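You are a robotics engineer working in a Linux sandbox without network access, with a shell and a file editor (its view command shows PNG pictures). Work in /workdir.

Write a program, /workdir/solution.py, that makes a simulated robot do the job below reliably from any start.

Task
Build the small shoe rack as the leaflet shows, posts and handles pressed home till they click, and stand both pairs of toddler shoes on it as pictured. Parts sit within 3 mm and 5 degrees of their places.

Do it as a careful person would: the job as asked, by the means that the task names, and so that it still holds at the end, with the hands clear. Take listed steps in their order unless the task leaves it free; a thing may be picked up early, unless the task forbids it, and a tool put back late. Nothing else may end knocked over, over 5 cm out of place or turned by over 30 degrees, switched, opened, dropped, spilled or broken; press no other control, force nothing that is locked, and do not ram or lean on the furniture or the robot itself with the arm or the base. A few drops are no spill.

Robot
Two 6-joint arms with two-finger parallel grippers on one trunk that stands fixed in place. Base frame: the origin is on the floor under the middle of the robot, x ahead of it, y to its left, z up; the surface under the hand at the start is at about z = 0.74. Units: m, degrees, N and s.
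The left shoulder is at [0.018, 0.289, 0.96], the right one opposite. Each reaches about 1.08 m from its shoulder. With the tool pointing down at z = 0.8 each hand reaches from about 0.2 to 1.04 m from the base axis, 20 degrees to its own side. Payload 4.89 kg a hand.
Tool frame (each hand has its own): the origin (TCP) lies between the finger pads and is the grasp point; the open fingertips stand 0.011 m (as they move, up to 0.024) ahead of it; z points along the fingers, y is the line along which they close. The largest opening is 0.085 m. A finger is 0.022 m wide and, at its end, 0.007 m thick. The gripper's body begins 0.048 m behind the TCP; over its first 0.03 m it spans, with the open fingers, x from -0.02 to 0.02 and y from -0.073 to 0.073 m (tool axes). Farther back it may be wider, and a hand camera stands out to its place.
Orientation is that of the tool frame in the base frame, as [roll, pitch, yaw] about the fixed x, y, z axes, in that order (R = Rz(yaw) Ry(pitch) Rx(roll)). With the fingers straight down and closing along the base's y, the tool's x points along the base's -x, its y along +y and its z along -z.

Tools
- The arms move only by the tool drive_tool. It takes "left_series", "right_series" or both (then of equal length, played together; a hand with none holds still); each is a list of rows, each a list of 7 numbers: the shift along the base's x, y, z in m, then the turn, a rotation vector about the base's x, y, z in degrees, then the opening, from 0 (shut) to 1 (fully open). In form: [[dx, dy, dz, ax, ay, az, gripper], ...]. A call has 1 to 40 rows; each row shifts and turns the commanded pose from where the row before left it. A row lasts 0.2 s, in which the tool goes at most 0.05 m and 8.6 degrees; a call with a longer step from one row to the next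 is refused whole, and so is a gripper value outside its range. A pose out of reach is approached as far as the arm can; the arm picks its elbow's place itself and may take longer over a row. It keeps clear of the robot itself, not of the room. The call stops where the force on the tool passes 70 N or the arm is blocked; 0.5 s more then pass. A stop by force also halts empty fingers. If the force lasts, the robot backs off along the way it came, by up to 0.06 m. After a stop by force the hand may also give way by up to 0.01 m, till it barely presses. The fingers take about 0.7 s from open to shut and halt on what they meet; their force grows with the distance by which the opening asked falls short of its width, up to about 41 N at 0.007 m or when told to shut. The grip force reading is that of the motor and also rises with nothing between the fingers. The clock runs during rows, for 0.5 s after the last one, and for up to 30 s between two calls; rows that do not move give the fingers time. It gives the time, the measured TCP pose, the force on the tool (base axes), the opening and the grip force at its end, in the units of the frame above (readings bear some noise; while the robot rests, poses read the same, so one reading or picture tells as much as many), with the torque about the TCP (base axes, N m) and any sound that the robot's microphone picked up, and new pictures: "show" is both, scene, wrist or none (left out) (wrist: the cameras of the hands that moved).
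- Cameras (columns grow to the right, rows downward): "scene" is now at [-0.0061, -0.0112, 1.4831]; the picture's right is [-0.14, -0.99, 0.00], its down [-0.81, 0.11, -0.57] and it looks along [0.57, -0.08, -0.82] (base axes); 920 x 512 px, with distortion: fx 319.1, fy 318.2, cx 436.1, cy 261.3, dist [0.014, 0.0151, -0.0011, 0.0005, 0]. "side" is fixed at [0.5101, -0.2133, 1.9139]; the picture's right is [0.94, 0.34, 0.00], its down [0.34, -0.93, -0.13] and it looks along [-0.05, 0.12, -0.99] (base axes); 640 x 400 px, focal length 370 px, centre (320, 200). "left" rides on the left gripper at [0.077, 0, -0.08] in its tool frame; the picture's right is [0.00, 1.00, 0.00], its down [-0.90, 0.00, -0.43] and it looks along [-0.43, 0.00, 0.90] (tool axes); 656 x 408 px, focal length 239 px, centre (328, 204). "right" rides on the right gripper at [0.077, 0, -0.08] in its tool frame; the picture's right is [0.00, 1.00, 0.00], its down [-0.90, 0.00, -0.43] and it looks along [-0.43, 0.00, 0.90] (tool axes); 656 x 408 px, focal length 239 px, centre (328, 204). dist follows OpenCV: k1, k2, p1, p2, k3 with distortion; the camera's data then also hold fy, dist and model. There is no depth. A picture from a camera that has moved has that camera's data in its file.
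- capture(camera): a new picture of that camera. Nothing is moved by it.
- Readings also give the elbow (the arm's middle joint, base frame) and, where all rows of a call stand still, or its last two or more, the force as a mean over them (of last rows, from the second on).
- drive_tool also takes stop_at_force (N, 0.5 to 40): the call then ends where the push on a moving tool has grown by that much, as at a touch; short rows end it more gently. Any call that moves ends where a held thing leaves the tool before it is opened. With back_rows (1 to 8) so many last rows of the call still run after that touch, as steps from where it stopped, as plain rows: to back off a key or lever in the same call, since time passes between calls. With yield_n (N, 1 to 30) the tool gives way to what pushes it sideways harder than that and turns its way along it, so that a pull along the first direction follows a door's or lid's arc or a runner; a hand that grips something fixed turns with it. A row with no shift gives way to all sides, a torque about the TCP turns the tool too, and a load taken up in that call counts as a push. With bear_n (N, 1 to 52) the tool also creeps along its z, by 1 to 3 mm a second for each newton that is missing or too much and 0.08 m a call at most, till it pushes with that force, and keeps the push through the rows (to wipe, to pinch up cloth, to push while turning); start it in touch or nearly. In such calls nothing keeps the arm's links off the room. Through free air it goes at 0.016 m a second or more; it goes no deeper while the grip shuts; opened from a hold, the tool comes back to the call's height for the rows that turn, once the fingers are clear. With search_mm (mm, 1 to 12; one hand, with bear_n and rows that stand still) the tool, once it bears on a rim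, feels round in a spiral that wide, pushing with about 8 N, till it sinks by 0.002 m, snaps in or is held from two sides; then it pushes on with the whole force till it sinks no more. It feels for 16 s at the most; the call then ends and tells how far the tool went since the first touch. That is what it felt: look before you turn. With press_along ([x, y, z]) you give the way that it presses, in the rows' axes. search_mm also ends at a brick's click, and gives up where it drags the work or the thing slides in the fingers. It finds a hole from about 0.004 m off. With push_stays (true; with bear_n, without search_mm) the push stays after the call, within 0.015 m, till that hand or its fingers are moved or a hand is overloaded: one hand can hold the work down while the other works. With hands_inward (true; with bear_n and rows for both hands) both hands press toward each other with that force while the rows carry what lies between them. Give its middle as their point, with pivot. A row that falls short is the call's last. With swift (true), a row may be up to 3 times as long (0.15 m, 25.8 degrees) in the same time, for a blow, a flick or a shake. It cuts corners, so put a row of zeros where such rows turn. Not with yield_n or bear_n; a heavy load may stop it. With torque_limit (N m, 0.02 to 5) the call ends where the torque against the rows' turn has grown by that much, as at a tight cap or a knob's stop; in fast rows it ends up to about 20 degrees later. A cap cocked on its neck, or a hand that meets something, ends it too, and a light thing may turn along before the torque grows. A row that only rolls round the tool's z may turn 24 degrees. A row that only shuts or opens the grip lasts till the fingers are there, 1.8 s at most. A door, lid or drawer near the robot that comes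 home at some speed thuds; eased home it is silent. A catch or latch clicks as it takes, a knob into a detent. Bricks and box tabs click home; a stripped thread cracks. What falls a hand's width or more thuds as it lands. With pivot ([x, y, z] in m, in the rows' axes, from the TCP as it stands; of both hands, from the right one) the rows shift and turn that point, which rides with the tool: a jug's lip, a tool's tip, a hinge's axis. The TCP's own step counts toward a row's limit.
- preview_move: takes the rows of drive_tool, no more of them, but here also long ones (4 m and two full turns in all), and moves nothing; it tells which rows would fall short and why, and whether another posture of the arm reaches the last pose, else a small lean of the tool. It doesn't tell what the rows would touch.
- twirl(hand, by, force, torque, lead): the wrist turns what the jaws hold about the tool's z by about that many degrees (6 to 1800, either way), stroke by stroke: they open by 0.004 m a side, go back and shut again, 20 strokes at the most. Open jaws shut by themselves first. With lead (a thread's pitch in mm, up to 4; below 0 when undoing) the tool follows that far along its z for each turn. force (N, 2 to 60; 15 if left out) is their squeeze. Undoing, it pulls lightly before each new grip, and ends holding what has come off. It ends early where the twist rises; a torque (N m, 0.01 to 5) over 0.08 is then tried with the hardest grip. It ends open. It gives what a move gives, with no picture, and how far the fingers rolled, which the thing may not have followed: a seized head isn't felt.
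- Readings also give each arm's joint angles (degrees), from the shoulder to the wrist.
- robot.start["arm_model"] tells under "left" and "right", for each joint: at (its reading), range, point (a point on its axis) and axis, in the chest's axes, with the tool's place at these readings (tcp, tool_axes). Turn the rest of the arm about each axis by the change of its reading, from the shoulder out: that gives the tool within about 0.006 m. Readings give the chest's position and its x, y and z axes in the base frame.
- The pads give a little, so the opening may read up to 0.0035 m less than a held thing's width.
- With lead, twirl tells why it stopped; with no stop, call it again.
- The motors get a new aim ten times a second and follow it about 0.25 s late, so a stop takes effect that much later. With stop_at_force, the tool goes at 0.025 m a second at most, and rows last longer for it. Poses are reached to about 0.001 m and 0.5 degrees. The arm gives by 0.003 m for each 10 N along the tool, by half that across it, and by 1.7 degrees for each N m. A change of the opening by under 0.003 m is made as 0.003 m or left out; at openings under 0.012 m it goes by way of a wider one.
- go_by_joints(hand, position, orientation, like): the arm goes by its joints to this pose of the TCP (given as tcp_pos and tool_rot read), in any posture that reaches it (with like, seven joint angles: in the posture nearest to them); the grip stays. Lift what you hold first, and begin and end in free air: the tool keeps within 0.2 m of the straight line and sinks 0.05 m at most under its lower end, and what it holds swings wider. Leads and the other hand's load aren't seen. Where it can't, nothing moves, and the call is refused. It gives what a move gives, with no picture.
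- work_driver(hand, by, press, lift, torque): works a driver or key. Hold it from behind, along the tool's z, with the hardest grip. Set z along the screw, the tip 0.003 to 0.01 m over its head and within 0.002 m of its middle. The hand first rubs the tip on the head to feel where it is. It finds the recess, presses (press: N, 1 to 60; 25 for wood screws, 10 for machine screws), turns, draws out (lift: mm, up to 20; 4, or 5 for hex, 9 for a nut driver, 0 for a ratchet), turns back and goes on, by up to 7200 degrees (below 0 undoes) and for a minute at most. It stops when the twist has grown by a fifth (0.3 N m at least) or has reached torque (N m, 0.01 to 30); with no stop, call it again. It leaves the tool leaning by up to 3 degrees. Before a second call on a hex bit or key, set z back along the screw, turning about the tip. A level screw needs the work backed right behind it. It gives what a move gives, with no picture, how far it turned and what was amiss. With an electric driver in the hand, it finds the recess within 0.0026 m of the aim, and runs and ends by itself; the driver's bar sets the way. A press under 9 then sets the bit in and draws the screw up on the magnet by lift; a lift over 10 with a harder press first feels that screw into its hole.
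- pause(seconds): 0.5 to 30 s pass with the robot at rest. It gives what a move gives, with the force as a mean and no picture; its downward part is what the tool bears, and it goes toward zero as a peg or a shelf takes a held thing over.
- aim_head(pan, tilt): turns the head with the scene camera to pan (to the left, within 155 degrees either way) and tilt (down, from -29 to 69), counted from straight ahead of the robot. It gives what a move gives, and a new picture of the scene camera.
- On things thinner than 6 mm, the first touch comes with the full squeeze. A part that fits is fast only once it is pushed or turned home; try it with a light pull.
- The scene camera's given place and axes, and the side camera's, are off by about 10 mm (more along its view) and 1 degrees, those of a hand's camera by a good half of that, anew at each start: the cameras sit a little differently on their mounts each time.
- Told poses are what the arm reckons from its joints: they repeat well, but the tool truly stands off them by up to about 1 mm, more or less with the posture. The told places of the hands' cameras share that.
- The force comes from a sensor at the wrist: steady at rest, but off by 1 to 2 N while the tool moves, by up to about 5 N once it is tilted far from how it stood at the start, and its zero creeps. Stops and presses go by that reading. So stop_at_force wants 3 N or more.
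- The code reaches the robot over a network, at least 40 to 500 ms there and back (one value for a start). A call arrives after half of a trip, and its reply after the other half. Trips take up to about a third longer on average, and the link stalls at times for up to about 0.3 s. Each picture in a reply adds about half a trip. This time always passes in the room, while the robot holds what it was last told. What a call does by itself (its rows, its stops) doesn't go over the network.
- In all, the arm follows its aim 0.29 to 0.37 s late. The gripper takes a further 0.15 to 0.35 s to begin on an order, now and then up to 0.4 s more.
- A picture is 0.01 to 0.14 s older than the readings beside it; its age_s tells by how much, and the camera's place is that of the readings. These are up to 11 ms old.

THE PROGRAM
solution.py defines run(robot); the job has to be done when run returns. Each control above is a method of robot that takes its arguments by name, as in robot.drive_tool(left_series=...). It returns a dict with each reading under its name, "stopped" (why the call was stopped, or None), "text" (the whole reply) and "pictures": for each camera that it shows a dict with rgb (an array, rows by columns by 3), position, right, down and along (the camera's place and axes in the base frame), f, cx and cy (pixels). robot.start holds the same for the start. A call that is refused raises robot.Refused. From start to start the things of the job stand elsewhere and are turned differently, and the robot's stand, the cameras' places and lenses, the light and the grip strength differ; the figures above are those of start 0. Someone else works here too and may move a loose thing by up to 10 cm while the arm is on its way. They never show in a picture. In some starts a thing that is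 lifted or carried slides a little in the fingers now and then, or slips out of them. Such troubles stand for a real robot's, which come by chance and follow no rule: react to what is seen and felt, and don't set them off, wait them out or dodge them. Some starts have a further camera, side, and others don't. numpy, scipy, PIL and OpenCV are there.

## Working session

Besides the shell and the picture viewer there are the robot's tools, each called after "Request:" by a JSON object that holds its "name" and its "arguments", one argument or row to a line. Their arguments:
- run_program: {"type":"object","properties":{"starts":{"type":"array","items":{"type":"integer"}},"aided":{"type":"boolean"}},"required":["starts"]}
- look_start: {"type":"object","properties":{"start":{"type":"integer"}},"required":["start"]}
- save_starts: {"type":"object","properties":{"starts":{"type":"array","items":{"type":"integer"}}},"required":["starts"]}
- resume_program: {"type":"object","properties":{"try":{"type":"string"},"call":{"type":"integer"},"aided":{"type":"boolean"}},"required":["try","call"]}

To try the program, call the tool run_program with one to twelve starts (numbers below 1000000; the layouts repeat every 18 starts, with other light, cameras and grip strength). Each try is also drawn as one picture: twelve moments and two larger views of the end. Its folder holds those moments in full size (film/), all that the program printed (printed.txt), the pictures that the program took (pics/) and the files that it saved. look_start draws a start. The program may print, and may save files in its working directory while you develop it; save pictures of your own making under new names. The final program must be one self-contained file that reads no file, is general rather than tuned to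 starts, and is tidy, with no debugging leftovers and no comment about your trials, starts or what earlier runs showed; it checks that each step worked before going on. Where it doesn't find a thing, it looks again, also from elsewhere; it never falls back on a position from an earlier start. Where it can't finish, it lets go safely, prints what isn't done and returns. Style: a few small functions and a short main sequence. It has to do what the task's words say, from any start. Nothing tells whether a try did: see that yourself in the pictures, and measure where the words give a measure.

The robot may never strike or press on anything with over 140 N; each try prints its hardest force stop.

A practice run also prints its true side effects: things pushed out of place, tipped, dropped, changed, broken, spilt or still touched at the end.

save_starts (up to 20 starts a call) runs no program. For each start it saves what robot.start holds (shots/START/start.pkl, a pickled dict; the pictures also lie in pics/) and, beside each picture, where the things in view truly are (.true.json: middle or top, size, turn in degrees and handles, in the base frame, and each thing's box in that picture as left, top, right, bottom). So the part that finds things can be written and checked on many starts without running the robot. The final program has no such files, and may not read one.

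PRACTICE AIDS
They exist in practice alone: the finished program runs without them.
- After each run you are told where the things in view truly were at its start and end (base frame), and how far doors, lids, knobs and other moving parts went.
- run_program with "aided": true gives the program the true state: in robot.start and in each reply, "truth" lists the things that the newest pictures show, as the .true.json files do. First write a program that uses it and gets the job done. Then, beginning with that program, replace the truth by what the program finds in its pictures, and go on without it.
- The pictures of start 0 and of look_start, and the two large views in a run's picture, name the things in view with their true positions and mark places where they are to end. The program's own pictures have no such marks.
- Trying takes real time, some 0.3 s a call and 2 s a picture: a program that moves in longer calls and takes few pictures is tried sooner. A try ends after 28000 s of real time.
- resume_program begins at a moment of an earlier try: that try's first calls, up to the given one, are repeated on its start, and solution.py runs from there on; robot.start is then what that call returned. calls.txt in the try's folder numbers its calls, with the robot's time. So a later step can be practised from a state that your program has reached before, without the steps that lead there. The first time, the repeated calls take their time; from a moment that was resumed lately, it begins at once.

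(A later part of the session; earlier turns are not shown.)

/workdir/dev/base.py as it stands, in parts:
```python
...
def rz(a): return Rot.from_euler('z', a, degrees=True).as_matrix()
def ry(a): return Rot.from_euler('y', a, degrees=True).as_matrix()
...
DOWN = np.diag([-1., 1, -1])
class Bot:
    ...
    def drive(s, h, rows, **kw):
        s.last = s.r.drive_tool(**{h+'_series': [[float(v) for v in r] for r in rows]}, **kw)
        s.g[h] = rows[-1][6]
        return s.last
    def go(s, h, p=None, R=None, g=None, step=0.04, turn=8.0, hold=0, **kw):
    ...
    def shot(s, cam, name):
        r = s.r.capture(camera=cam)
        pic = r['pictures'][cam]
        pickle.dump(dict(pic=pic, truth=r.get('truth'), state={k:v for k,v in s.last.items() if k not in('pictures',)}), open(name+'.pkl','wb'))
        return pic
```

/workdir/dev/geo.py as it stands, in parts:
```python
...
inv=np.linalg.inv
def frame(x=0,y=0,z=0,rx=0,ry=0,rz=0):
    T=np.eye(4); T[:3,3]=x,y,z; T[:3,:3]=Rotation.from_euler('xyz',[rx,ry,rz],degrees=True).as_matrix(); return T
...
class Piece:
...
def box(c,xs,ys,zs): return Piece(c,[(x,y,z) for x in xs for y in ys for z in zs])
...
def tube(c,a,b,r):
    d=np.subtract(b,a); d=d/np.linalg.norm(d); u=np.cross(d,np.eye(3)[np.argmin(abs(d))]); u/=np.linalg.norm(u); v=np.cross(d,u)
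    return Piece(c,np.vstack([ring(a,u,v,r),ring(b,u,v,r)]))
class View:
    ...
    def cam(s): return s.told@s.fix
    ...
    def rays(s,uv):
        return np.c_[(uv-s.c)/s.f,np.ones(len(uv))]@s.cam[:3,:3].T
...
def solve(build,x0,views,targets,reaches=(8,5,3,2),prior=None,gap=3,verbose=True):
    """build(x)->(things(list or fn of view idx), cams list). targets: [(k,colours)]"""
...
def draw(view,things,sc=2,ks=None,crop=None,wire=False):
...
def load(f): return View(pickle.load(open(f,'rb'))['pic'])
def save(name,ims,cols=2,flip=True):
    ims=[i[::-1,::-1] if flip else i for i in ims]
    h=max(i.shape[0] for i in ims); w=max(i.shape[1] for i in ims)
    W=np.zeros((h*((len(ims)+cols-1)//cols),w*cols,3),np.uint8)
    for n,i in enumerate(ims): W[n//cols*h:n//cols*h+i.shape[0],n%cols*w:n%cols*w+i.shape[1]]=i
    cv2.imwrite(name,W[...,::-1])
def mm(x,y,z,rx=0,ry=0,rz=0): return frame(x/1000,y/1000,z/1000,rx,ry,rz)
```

View /workdir/v/cal_r.png

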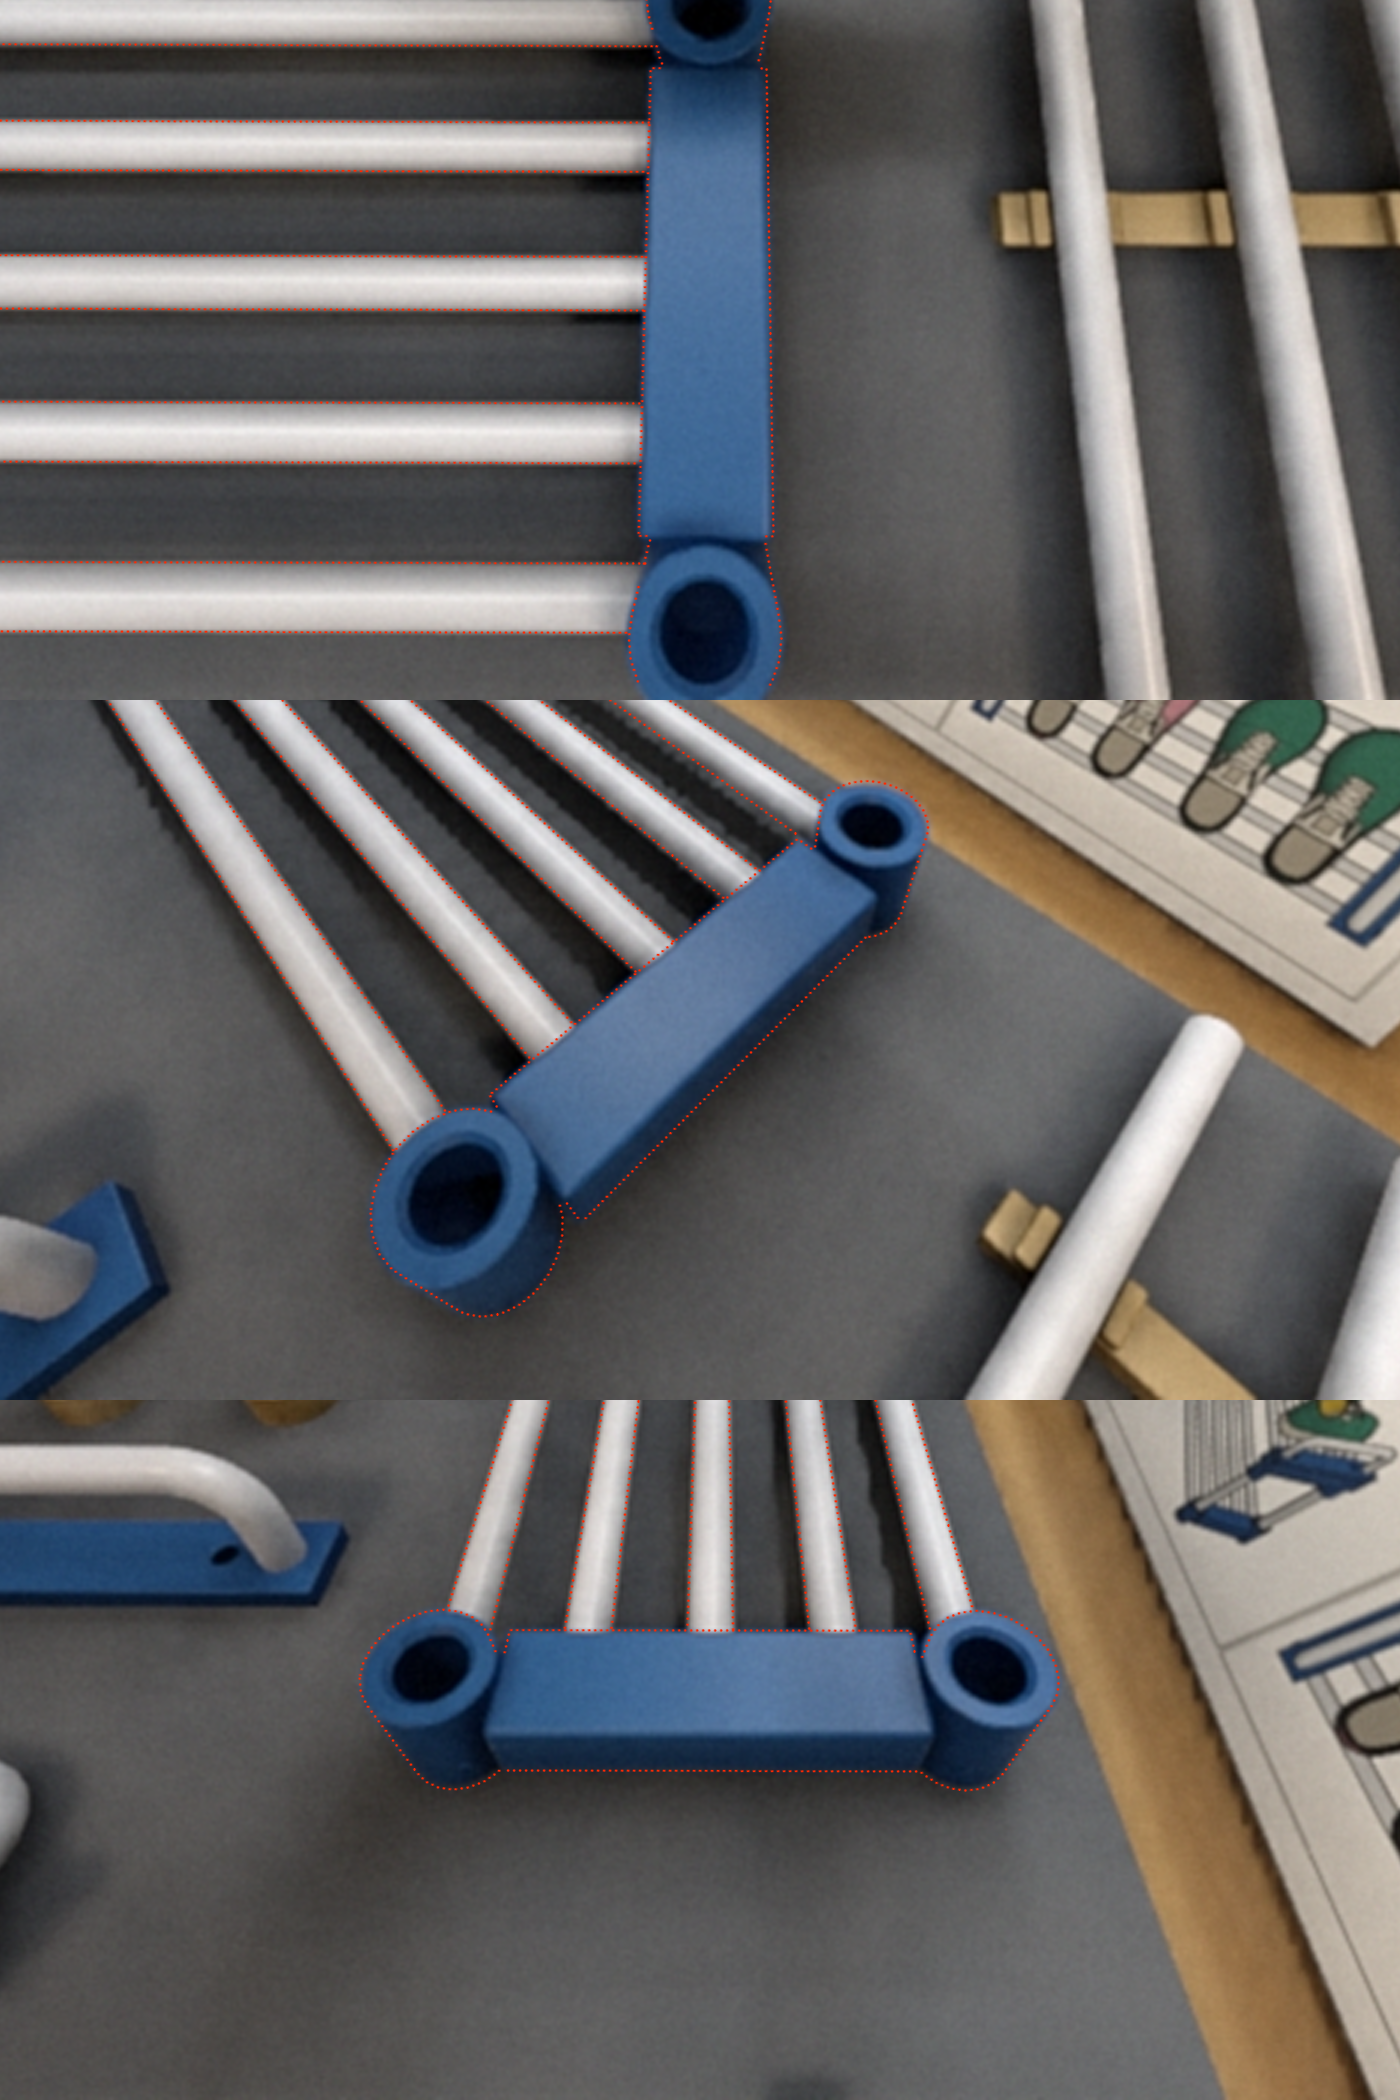

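```bash
cd /workdir; cat > dev/m3.py <<'EOF'
import sys; sys.path.insert(0,'dev')
from geo import *
D='runs/004_start3/'
def rail(r=13,hs=20,w=13,l=74,b0=14,b1=27,top=40,wi=8,sl=6.2,pr=3.2,pt=45.5,ch=2):
    m=[tube('blue',(0,sy*60,0),(0,sy*60,hs),r) for sy in (-1,1)]
    m+=[box('blue',(-w,w),(-l,l),(b0,b1))]
    m+=[Piece('blue',[(x,y,z) for y in(-l,l) for x,z in((wi,b1),(w,b1),(w,top),(wi+ch,top),(wi,top-ch))])]
    for c in(-75,-45,-15,15,45,75):
        a,b=max(c-15+sl,-l),min(c+15-sl,l)
        m+=[Piece('blue',[(x,y,z) for x in(-w,wi) for y,z in((a,b1),(b,b1),(b,top-ch),(b-ch*(c<70),top),(a+ch*(c>-70),top),(a,top-ch))])]
    m+=[tube('blue',(0,sy*45,top),(0,sy*45,pt),pr) for sy in(-1,1)]
    return m
def handle(w=13,l=74,t=6,y=60,h=42,r=5.5,c=14):
    m=[box('blue',(-w,w),(-l,l),(0,t))]
    path=[(0,-y,t)]+[(0,-y+c-c*np.cos(a),h-c+c*np.sin(a)) for a in np.linspace(0,np.pi/2,4)]
    path+=[(0,-b,z) for _,b,z in path[::-1]]
    return m+[tube('white',a,b,r) for a,b in zip(path,path[1:])]
if __name__=='__main__':
    fl=mm(*np.load(D+'fix_l.npy')[:6]); fr=mm(*np.load(D+'fix_r.npy')[:6])
    V=[load(D+f'{n}.pkl') for n in 'rail0 rail1 rail2 rail3 rail4 railb0'.split()]
    def build(x):
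        m=rail(*x[7:16],x[16],45.5)
        return [(m,mm(453+x[0],50+x[1],750+x[6],0,0,-90+x[2])),(m,mm(437+x[3],118+x[4],750+x[6],0,0,-113+x[5]))],[v.told@fl for v in V]
    x0=np.r_[np.zeros(6),2.8,13,20,13,74,14,27,40,8,6.2,3.2]
    x=solve(build,x0,V,[(0,['blue']),(1,['blue'])],reaches=(6,4,3,2),gap=2,prior=lambda x:(x-x0)*.1)
    th=build(x)[0]
    save('v/a.png',[draw(V[0],th,4,wire=True)[50:850,550:1850],draw(V[4],th,4,wire=True)[0:1150,800:1900],draw(V[5],th,4,wire=True)[200:900,750:1850],draw(V[3],th,4,wire=True)[0:1000,800:1900]],cols=2)
    V=[load(D+f'han{n}.pkl') for n in range(5)]
    def build(x):
        m=handle(*x[9:16])
        return [(m,mm(453+x[0],-185+x[1],750+x[8],0,0,-90+x[2])),(m,mm(420+x[3],-290+x[4],763+x[5],0,0,90+x[6])@mm(0,0,0,0,100+x[7],0))],[v.told@fr for v in V]
    x0=np.r_[np.zeros(9),13,74,6,60,42,5.5,14]
    save('v/b.png',[draw(v,build(x0)[0],1.5) for v in V[:4]],cols=2)
EOF
time python3 dev/m3.py
```

```text
reach 6 n 3099 med 0.347 [ 0.34 -0.1  -0.37  0.84 -0.07 -0.78  1.88 12.57 18.51 12.9  73.09 20.93 25.9  38.57  6.07  6.23  3.2 ]
reach 4 n 3197 med 0.321 [ 0.37 -0.08 -0.35  0.92 -0.15 -0.8   2.2  12.75 19.93 12.9  73.03 20.59 25.54 38.27  4.87  6.09  2.9 ]
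reach 3 n 3158 med 0.297 [ 0.35 -0.07 -0.34  0.93 -0.13 -0.82  2.31 12.78 17.98 12.93 73.06 20.5  25.27 38.13  4.16  6.1   2.6 ]
reach 2 n 3117 med 0.27 [ 0.31 -0.07 -0.33  0.94 -0.11 -0.85  2.44 12.82 18.12 12.97 73.11 20.43 24.94 37.94  4.18  6.12  2.38]
real	0m1.459s
user	0m2.257s
sys	0m0.112s
```

View /workdir/v/a.png

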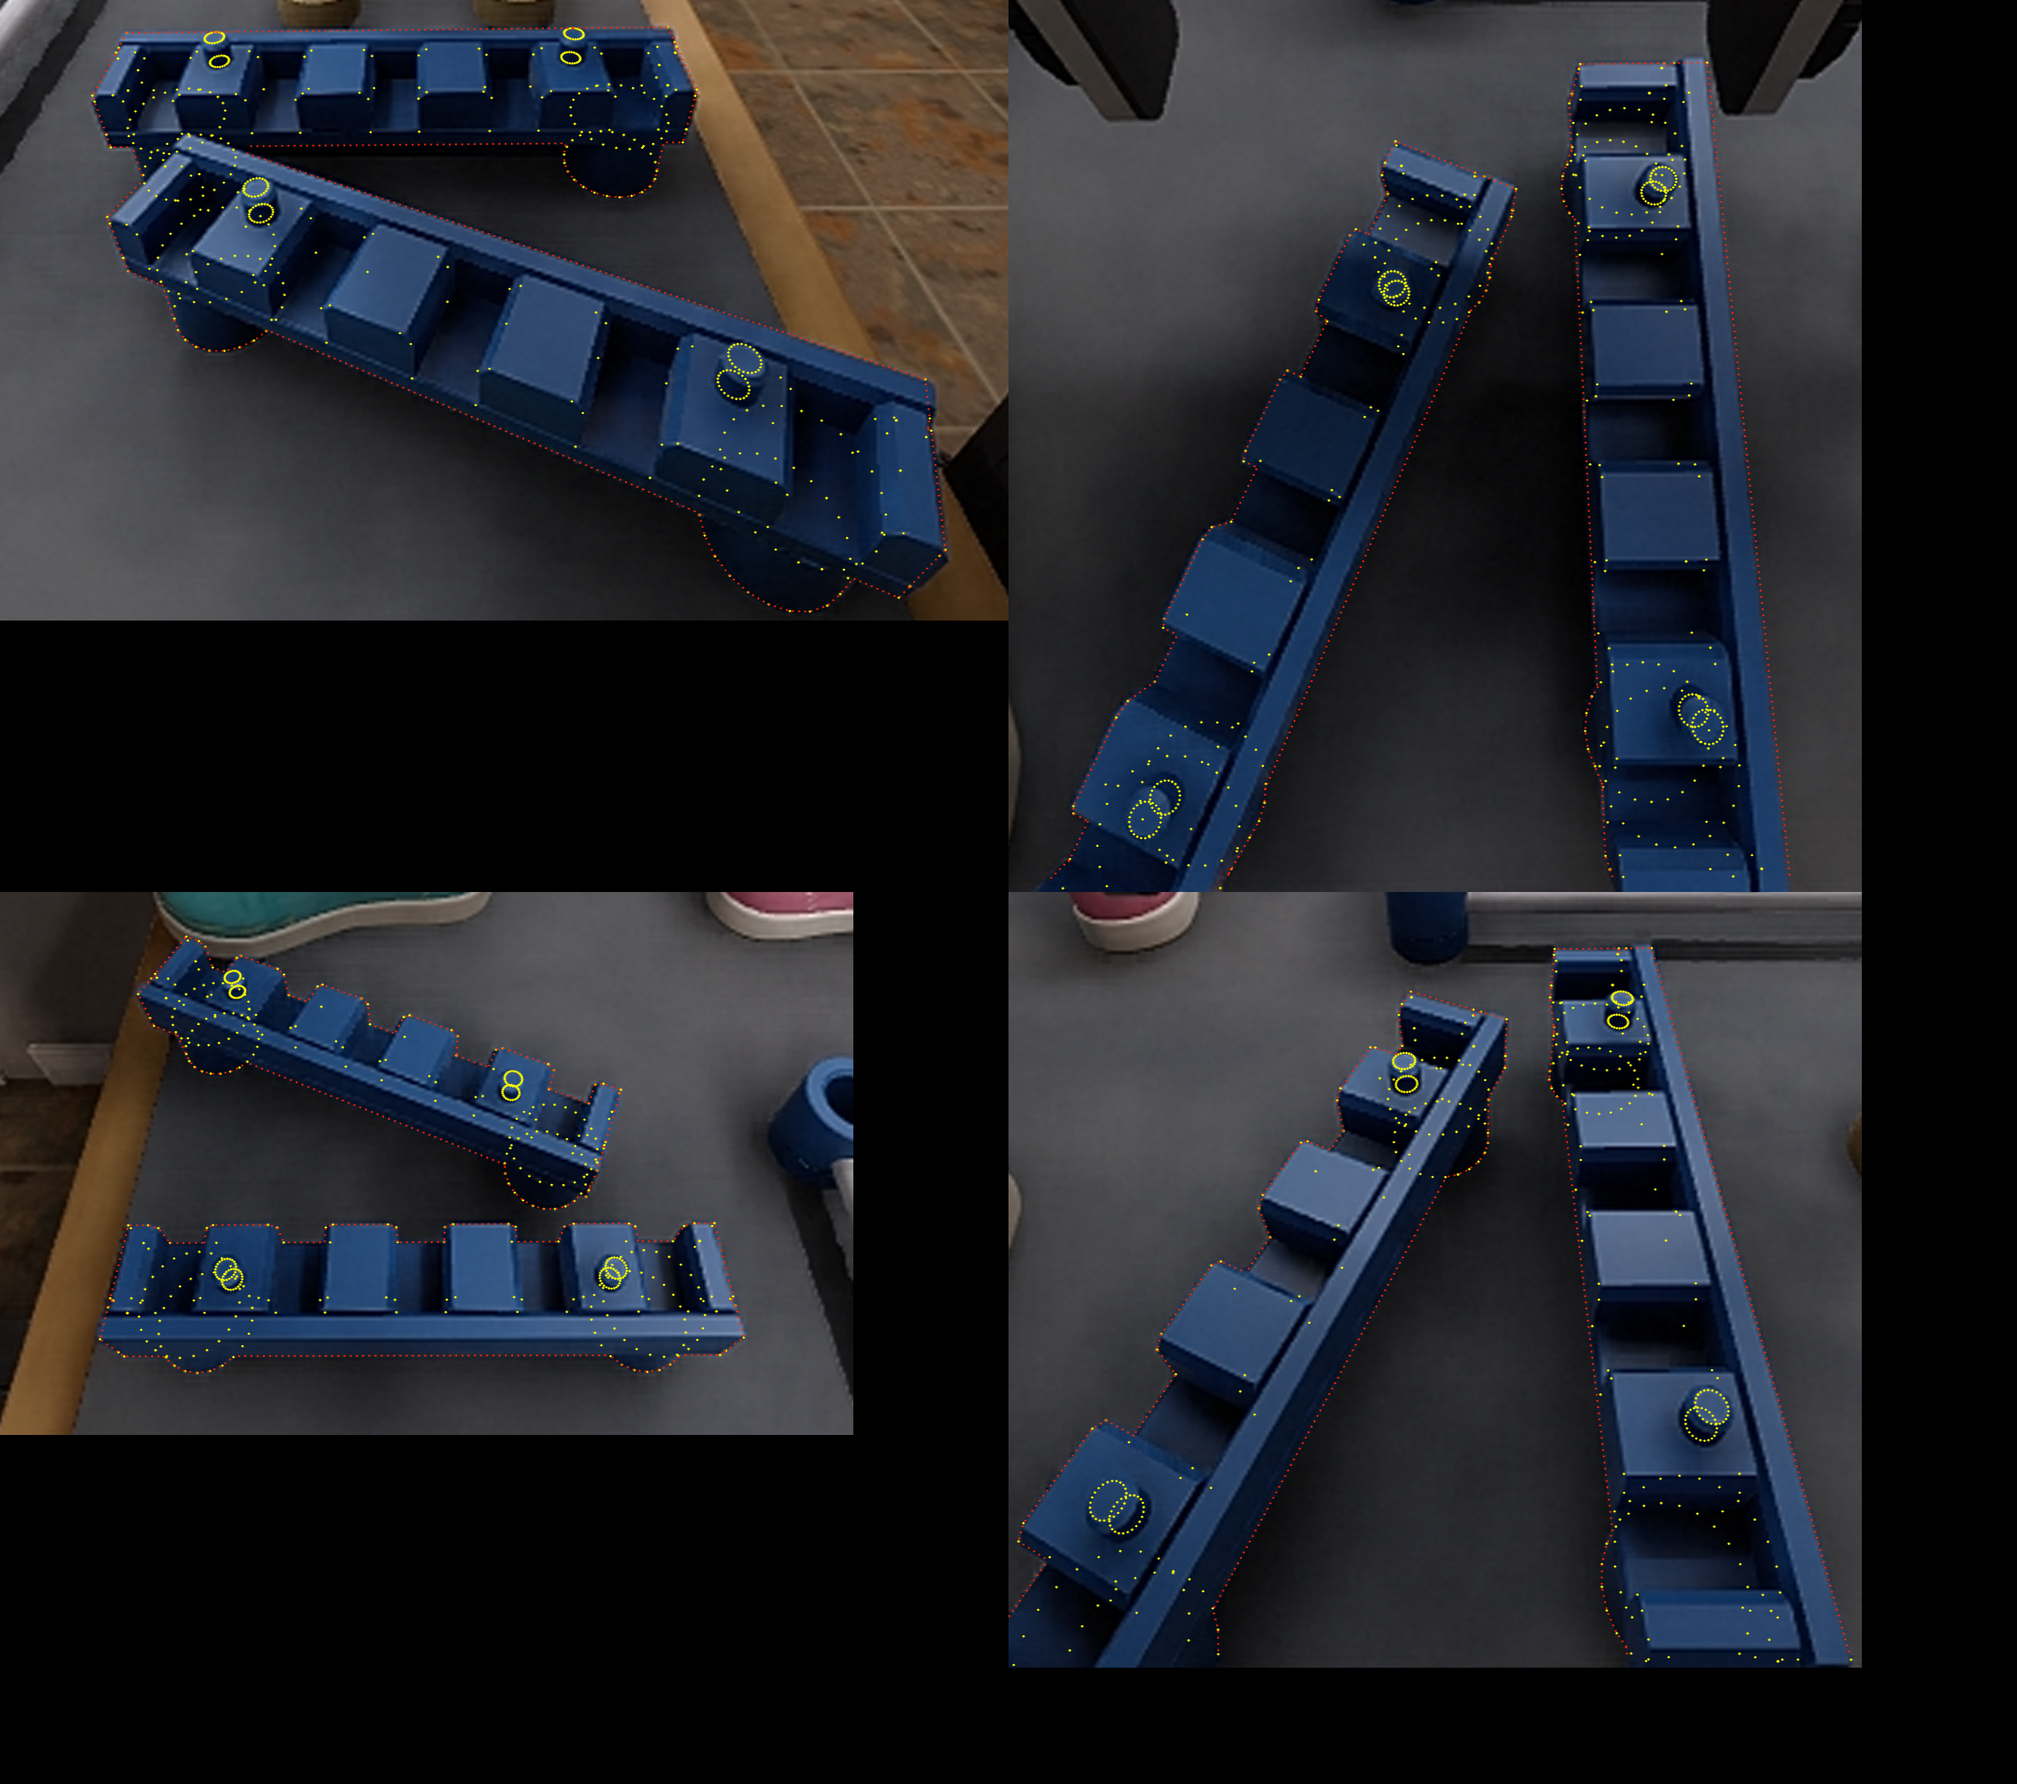

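```bash
cd /workdir; cat > dev/m4.py <<'EOF'
import sys; sys.path.insert(0,'dev')
from geo import *
from m3 import handle
D='runs/004_start3/'
fl=mm(*np.load(D+'fix_l.npy')[:6]); fr=mm(*np.load(D+'fix_r.npy')[:6])
V=[load(D+f'han{n}.pkl') for n in range(5)]
for v in V: v.fix=fr
def bp(v,uv,z):
    d=v.rays(np.array([uv],float))[0]; o=v.cam[:3,3]; return o+d*(z-o[2])/d[2]
# points from the montage (rotated, x1.5)
def un(x,y): return (655-x/1.5,407-y/1.5)
print(bp(V[1],un(1232-984,555),0.776),bp(V[1],un(1616-984,542),0.776),bp(V[1],un(1361-984,343),0.756),bp(V[1],un(1635-984,343),0.756))
a,b=bp(V[1],un(1232-984,555),0.776),bp(V[1],un(1616-984,542),0.776); c=(a+b)*500; yaw=np.degrees(np.arctan2(*(b-a)[1::-1]))
def build(x):
    m=handle(*x[9:16])
    return [(m,mm(453+x[0],-180+x[1],750+x[8],0,0,-90+x[2])),(m,mm(c[0]+x[3],c[1]-5+x[4],763+x[5],0,0,90+yaw+x[6])@mm(0,0,0,0,100+x[7],0))],[v.told@fr for v in V]
x0=np.r_[np.zeros(9),13,74,6,60,42,5.5,14]
x=solve(build,x0,V,[(0,['blue','white']),(1,['blue','white'])],reaches=(14,10,6,4,3,2,2),gap=2,prior=lambda x:(x-x0)*.1)
save('v/b.png',[draw(v,build(x)[0],2)[:520,250:1150] for v in V[:4]],cols=2)
# finger pads in the tool frame
def pad(w,x0=-11,x1=11,t=7,z0=-26,z1=11):
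    return [box('black',(x0,x1),(s*w/2,s*(w/2+t)),(z0,z1)) for s in(-1,1)]
ims=[]
for h,f,names in(('right',fr,['cal_r0','leaf2']),('left',fl,['cal_l0','cal_l4'])):
    for n in names:
        d=pickle.load(open(D+n+'.pkl','rb')); v=View(d['pic']); v.fix=f
        T=frame(*d['state'][h+'_tcp_pos'],*d['state'][h+'_tool_rot']); print(n,(inv(T)@v.told)[:3].ravel())
        ims.append(draw(v,[(pad(85.2),T)],3,wire=True)[600:1224,500:1500])
save('v/c.png',ims)
EOF
time python3 dev/m4.py
```

```text
[ 0.3489 -0.2842  0.776 ] [ 0.495  -0.2803  0.776 ] [ 0.3805 -0.1938  0.756 ] [ 0.526  -0.1944  0.756 ]
reach 14 n 4270 med 0.474 [-0.85 -1.28 -0.18 -0.22 -0.74  3.52  0.11  3.91  1.26 11.73 73.1   7.57 61.2  42.28  5.93 15.41]
reach 10 n 4261 med 0.377 [-0.76 -1.05 -0.2  -0.34 -0.46  3.22  0.11  4.09  0.95 12.03 73.22  7.21 61.46 42.01  5.97 15.32]
reach 6 n 4245 med 0.35 [-0.7  -0.85 -0.19 -0.37 -0.52  2.9   0.1   3.74  0.35 12.16 73.31  7.34 61.51 42.01  6.01 15.17]
reach 4 n 4199 med 0.324 [-0.72 -0.78 -0.19 -0.37 -0.56  2.75  0.09  3.57  0.1  12.19 73.31  7.42 61.5  42.04  6.04 15.1 ]
reach 3 n 4156 med 0.304 [-0.71 -0.72 -0.17 -0.37 -0.6   2.62  0.08  3.41 -0.07 12.2  73.31  7.52 61.51 42.06  6.05 15.08]
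reach 2 n 4111 med 0.287 [-0.67 -0.7  -0.16 -0.38 -0.69  2.23  0.06  2.89 -0.15 12.15 73.36  7.87 61.57 42.09  6.05 15.13]
reach 2 n 4135 med 0.283 [-0.56 -0.65 -0.17 -0.43 -0.73  1.63  0.07  2.03 -0.2  12.19 73.52  8.18 61.69 42.    6.06 15.25]
cal_r0 [-0.0002 -0.9024 -0.4309  0.0768  1.      0.0009 -0.0025  0.0003  0.0026 -0.4309  0.9024 -0.0801]
leaf2 [-0.0001 -0.9027 -0.4302  0.0768  1.      0.0004 -0.001   0.0003  0.001  -0.4302  0.9027 -0.0802]
cal_l0 [ 0.0004 -0.9023 -0.4311  0.077   1.      0.0009 -0.0008  0.001   0.0011 -0.4311  0.9023 -0.081 ]
cal_l4 [ 0.0009 -0.9021 -0.4315  0.0772  1.      0.0007  0.0007  0.     -0.0003 -0.4315  0.9021 -0.0811]
real	0m1.994s
user	0m3.557s
sys	0m0.068s
```

View /workdir/v/b.png

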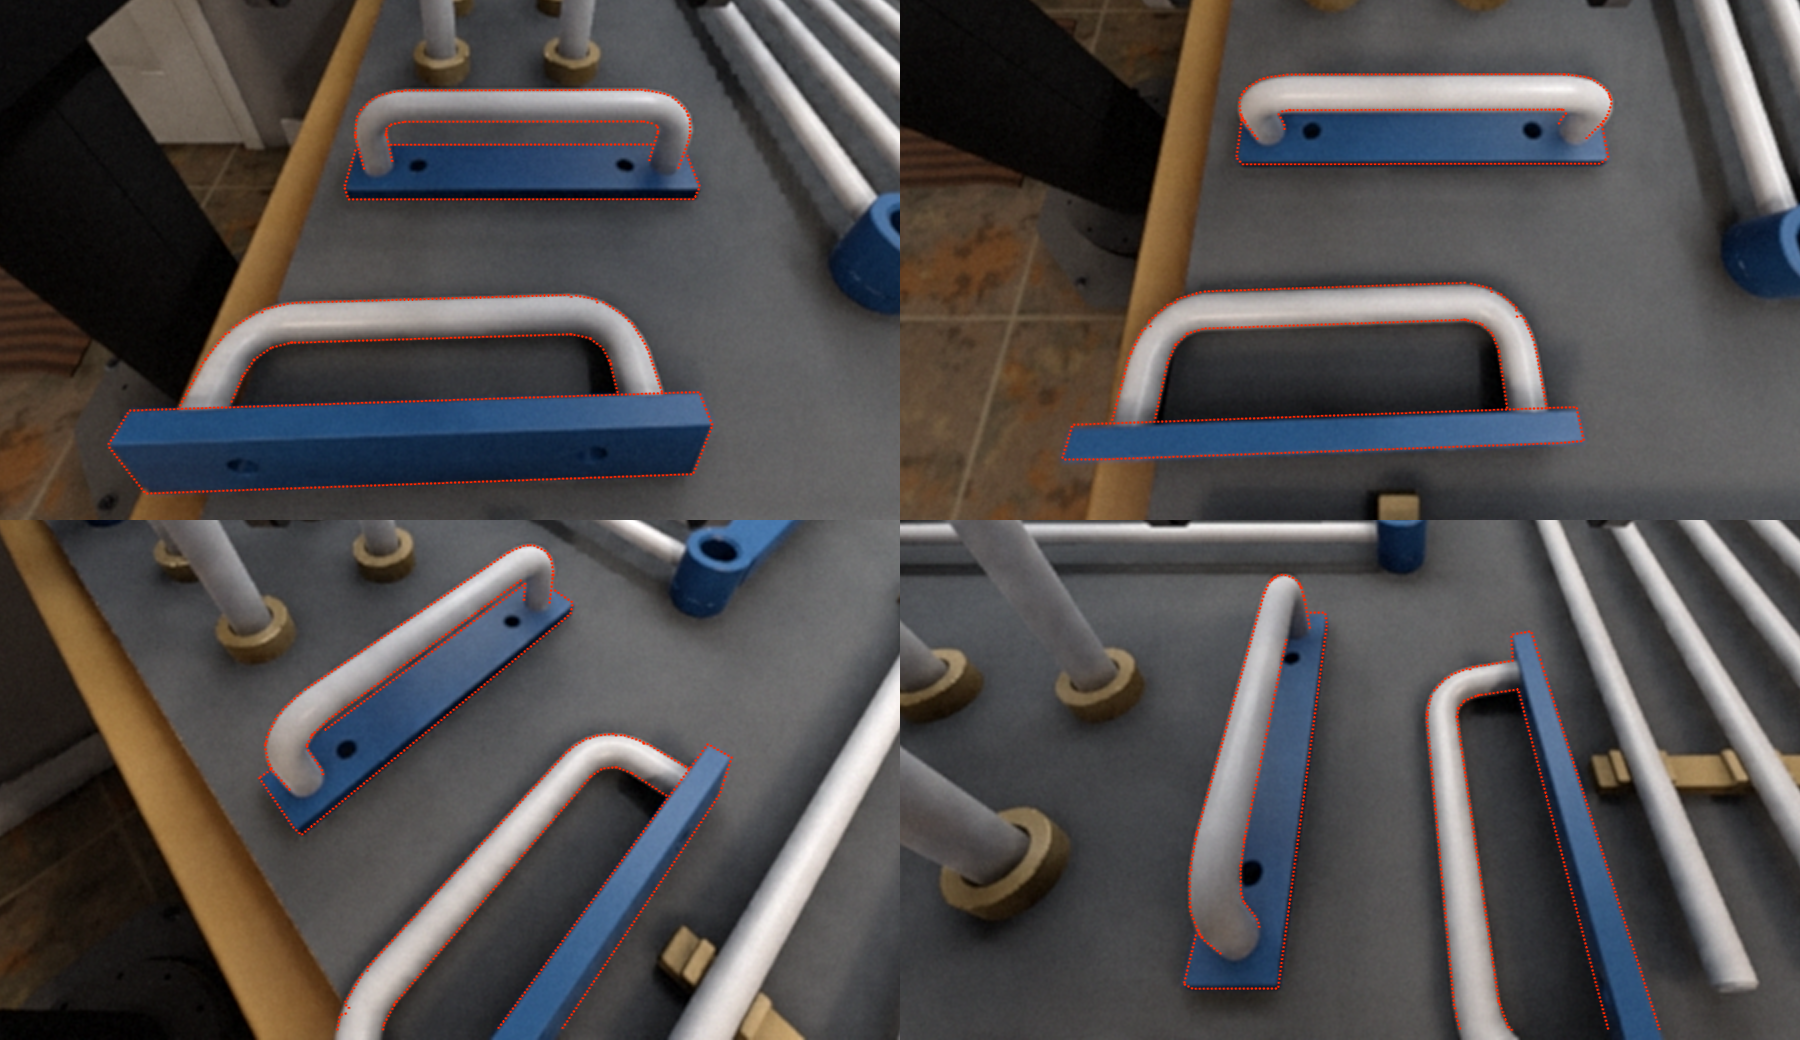

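View /workdir/v/c.png

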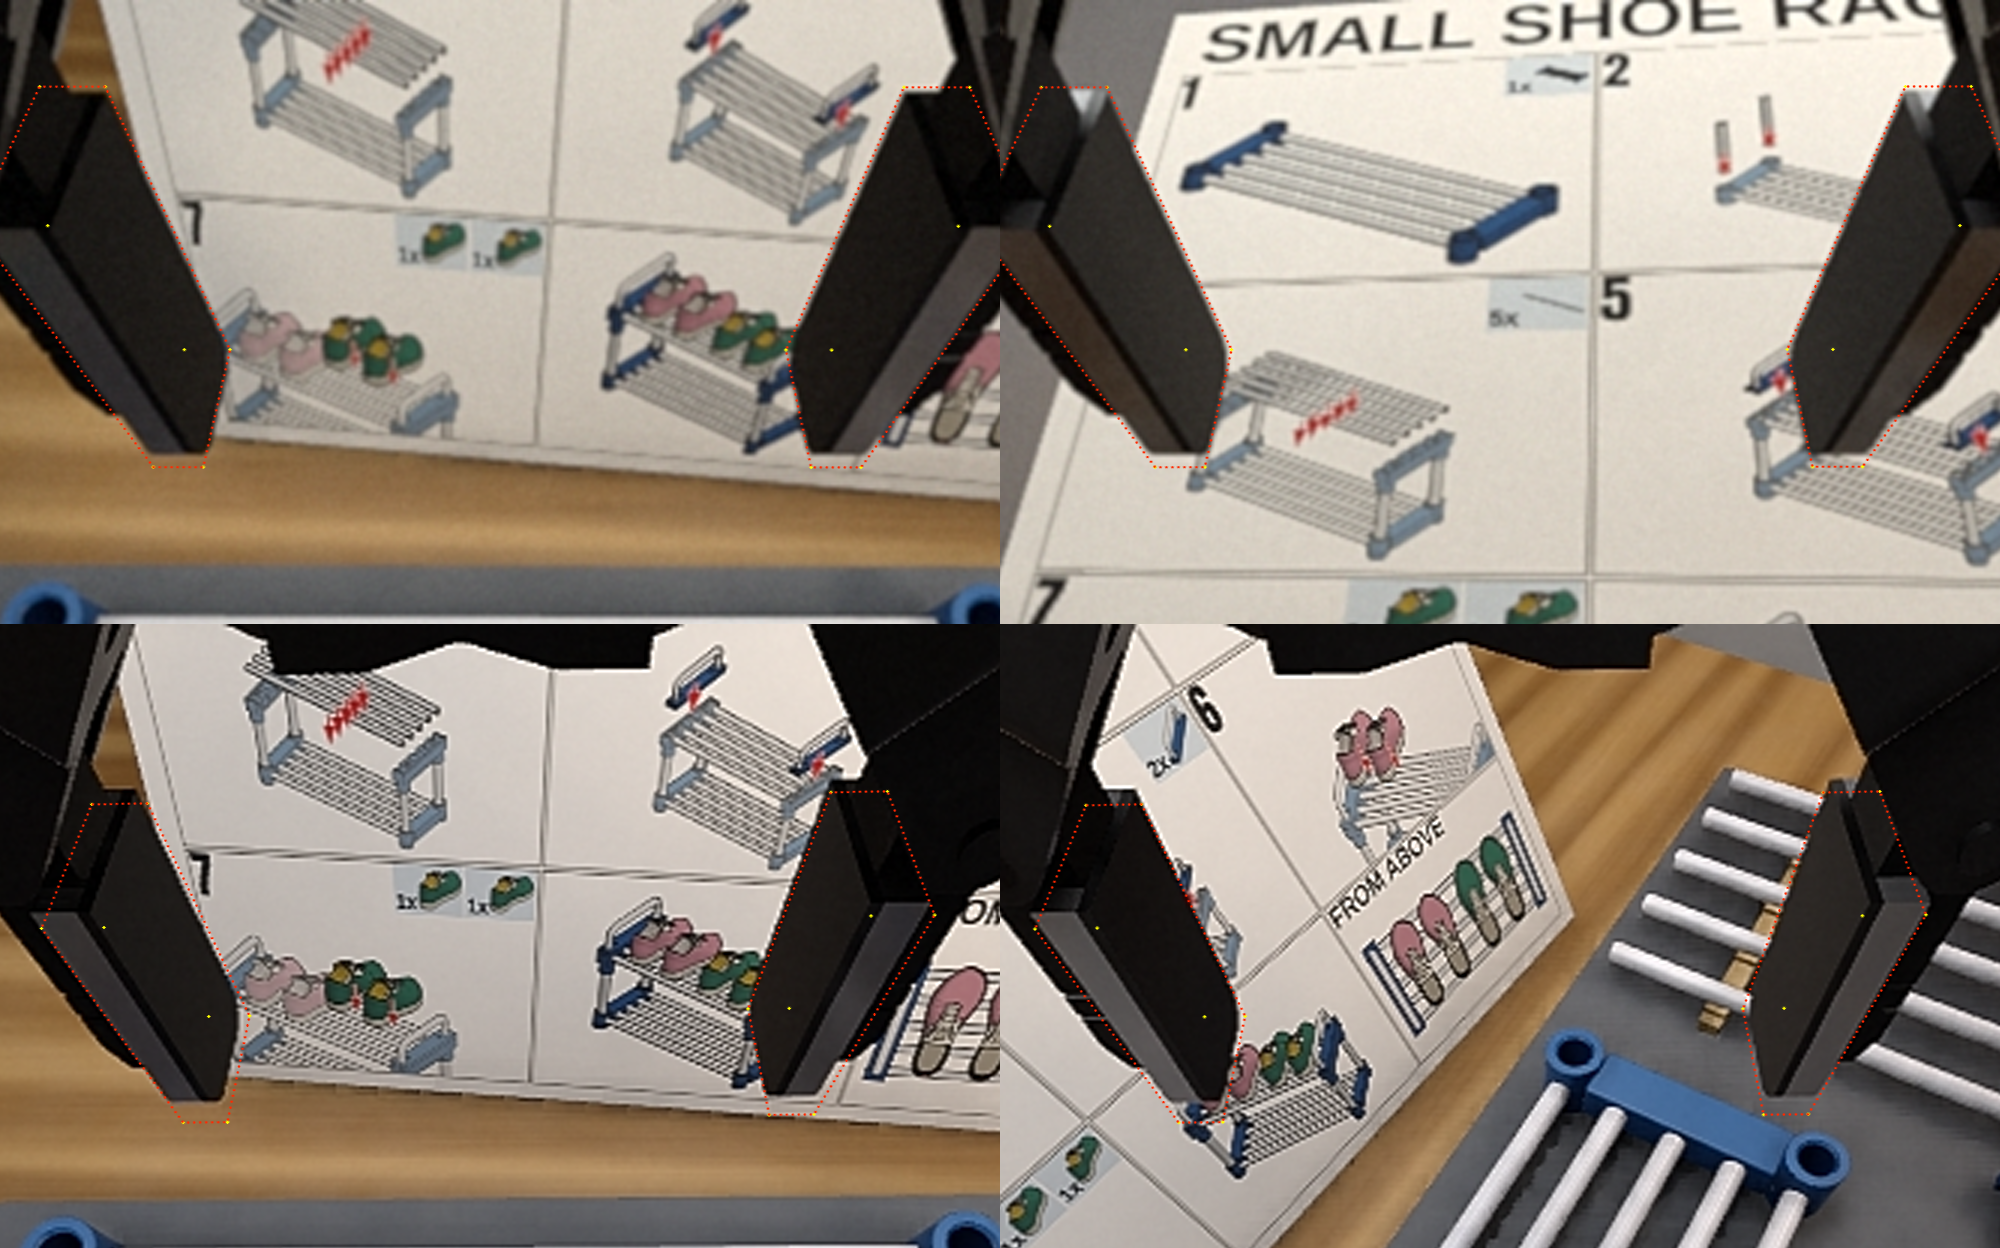

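```bash
cd /workdir; cat > dev/m5.py <<'EOF'
import sys; sys.path.insert(0,'dev')
from geo import *
ims=[]
for f,pts in (('runs/003_start0/leaf3.pkl',[(559,981-612),(734,978-612),(752,1052-612),(566,1060-612)]),('runs/004_start3/leaf1.pkl',None),('runs/003_start0/r0.pkl',None)):
    v=load(f); im=v.rgb.astype(np.uint8)[::-1,::-1].copy()
    ims.append(cv2.resize(im,None,fx=1.5,fy=1.5,interpolation=cv2.INTER_CUBIC))
save('v/a.png',ims[1:2],cols=1,flip=False)
EOF
python3 dev/m5.py
```

```text
(no output)
```

View /workdir/v/a.png

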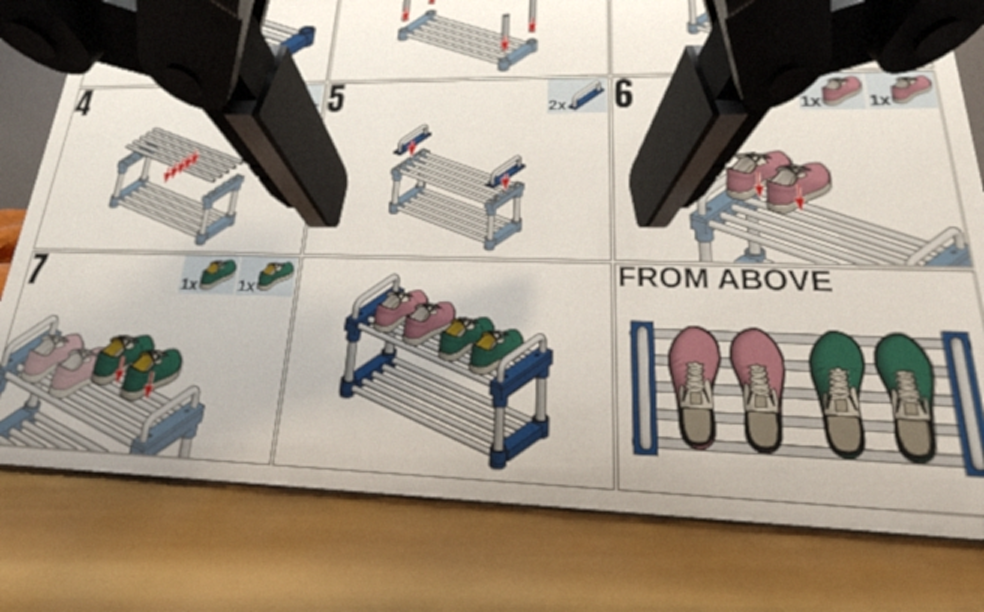

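```bash
cd /workdir; cat > dev/e3.py <<'EOF'
def cam_pose(target, dist, az, tilt, off=14):
    R = rz(az) @ ry(-(tilt + off - 25.5)) @ DOWN
    d = rz(az) @ np.array([np.sin(np.radians(tilt)), 0, -np.cos(np.radians(tilt))])
    c = np.array(target) - dist*d
    return c - R@np.array([0.077,0,-0.08]), R
def run(robot):
    b = Bot(robot)
    def pr(h,tag): 
        r=b.last; extra=[l for l in r['text'].split('\n') if not l.startswith(('left','right','chest','head','time_s'))]
        print(tag, r[h+'_tcp_pos'], r[h+'_tool_rot'], r[h+'_ft_force'], r[h+'_moment'], r[h+'_width'], r[h+'_finger_force'], r['time_s'], r['stopped'], extra)
    def view(h,name,*a,**kw):
        p,R=cam_pose(*a,**kw)
        b.go(h,p,R,hold=2); b.shot(h,name)
    truth=robot.start['truth']
    T=np.array([t for t in truth if t['name']=='bottom tier'][0]['centre'])
    b.go('right',[0.5,-0.45,1.1],DOWN)
    if T[1]>-0.03:
        for i,(az,tilt,d) in enumerate([(0,15,0.25),(60,10,0.28),(-70,10,0.28)]):
            view('left',f'cal_l{i}',T,d,az,tilt)
        b.go('left',[0.55,0.3,1.0],rz(-70)@DOWN)
        for k,c in enumerate([(0.638,0.26,0.775),(0.463,0.261,0.775)]):
            seq=[(-130,35,.24),(-90,45,.24),(-90,20,.2),(-45,40,.22),(0,45,.22),(0,0,.19),(45,40,.22),(90,40,.26),(90,20,.2),(140,35,.24)]
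            for i,(az,tilt,d) in enumerate(seq[::1-2*k]):
                view('left',f'shoe{k}_{i}',c,d,az,tilt)
        b.go('left',[0.5,0.4,1.05],rz(-60)@DOWN)
        b.go('left',[0.5,0.4,1.05],DOWN)
        b.go('right',[0.6,-0.15,1.0],DOWN)
        b.go('right',[0.72,-0.15,0.92],ry(-50)@DOWN)
        for i,(p,pitch) in enumerate([([0.78,-0.17,0.86],-45),([0.795,-0.17,0.865],-48)]):
            r = b.go('right', p, ry(pitch)@DOWN, stop_at_force=4); pr('right','leaf')
            b.shot('right', f'leaf{i}')
        b.go('right',[0.72,-0.15,0.92],ry(-50)@DOWN)
        return
    b.go('left',[0.45,0.42,1.1],DOWN)
    posts=[t['centre'] for t in truth if t['name']=='rack post']
    socks=[(60,165),(60,-165),(-60,165),(-60,-165)]
    h='right'
    for n,(p,s) in enumerate(zip(sorted(posts,reverse=True),socks)):
        b.go(h,[p[0],p[1],0.93],DOWN,g=0.5)
        b.go(h,[p[0],p[1],0.863],DOWN,hold=1); pr(h,'at post')
        b.go(h,g=0); pr(h,'grip')
        b.go(h,[p[0],p[1],1.0],DOWN,step=0.03); pr(h,'lift')
        x,y=T[0]+s[0]/1000,T[1]+s[1]/1000
        b.go(h,[x,y,1.0],DOWN,step=0.03)
        b.go(h,[x,y,0.863+0.04],DOWN,hold=2); pr(h,'above')
        b.shot(h,f'post{n}')
        b.go(h,[x,y,0.85],DOWN,step=0.005,stop_at_force=5); pr(h,'touch')
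        if n<2:
            for k in range(6):
                b.drive(h,[[0,0,-0.002,0,0,0,0]]); pr(h,'  push')
                if b.last[h+'_ft_force'][2]>32: break
        else:
            b.drive(h,[[0,0,0,0,0,0,0]]*8,bear_n=30); pr(h,'  bear')
        b.go(h,g=0.5); pr(h,'open')
        b.go(h,[x,y,0.96],DOWN); pr(h,'up')
        r=robot.capture(camera='scene'); print([t for t in r['truth'] if t['name'] in('rack post','bottom tier')])
EOF
cat dev/base.py dev/e3.py > solution.py
```

```text
(no output)
```

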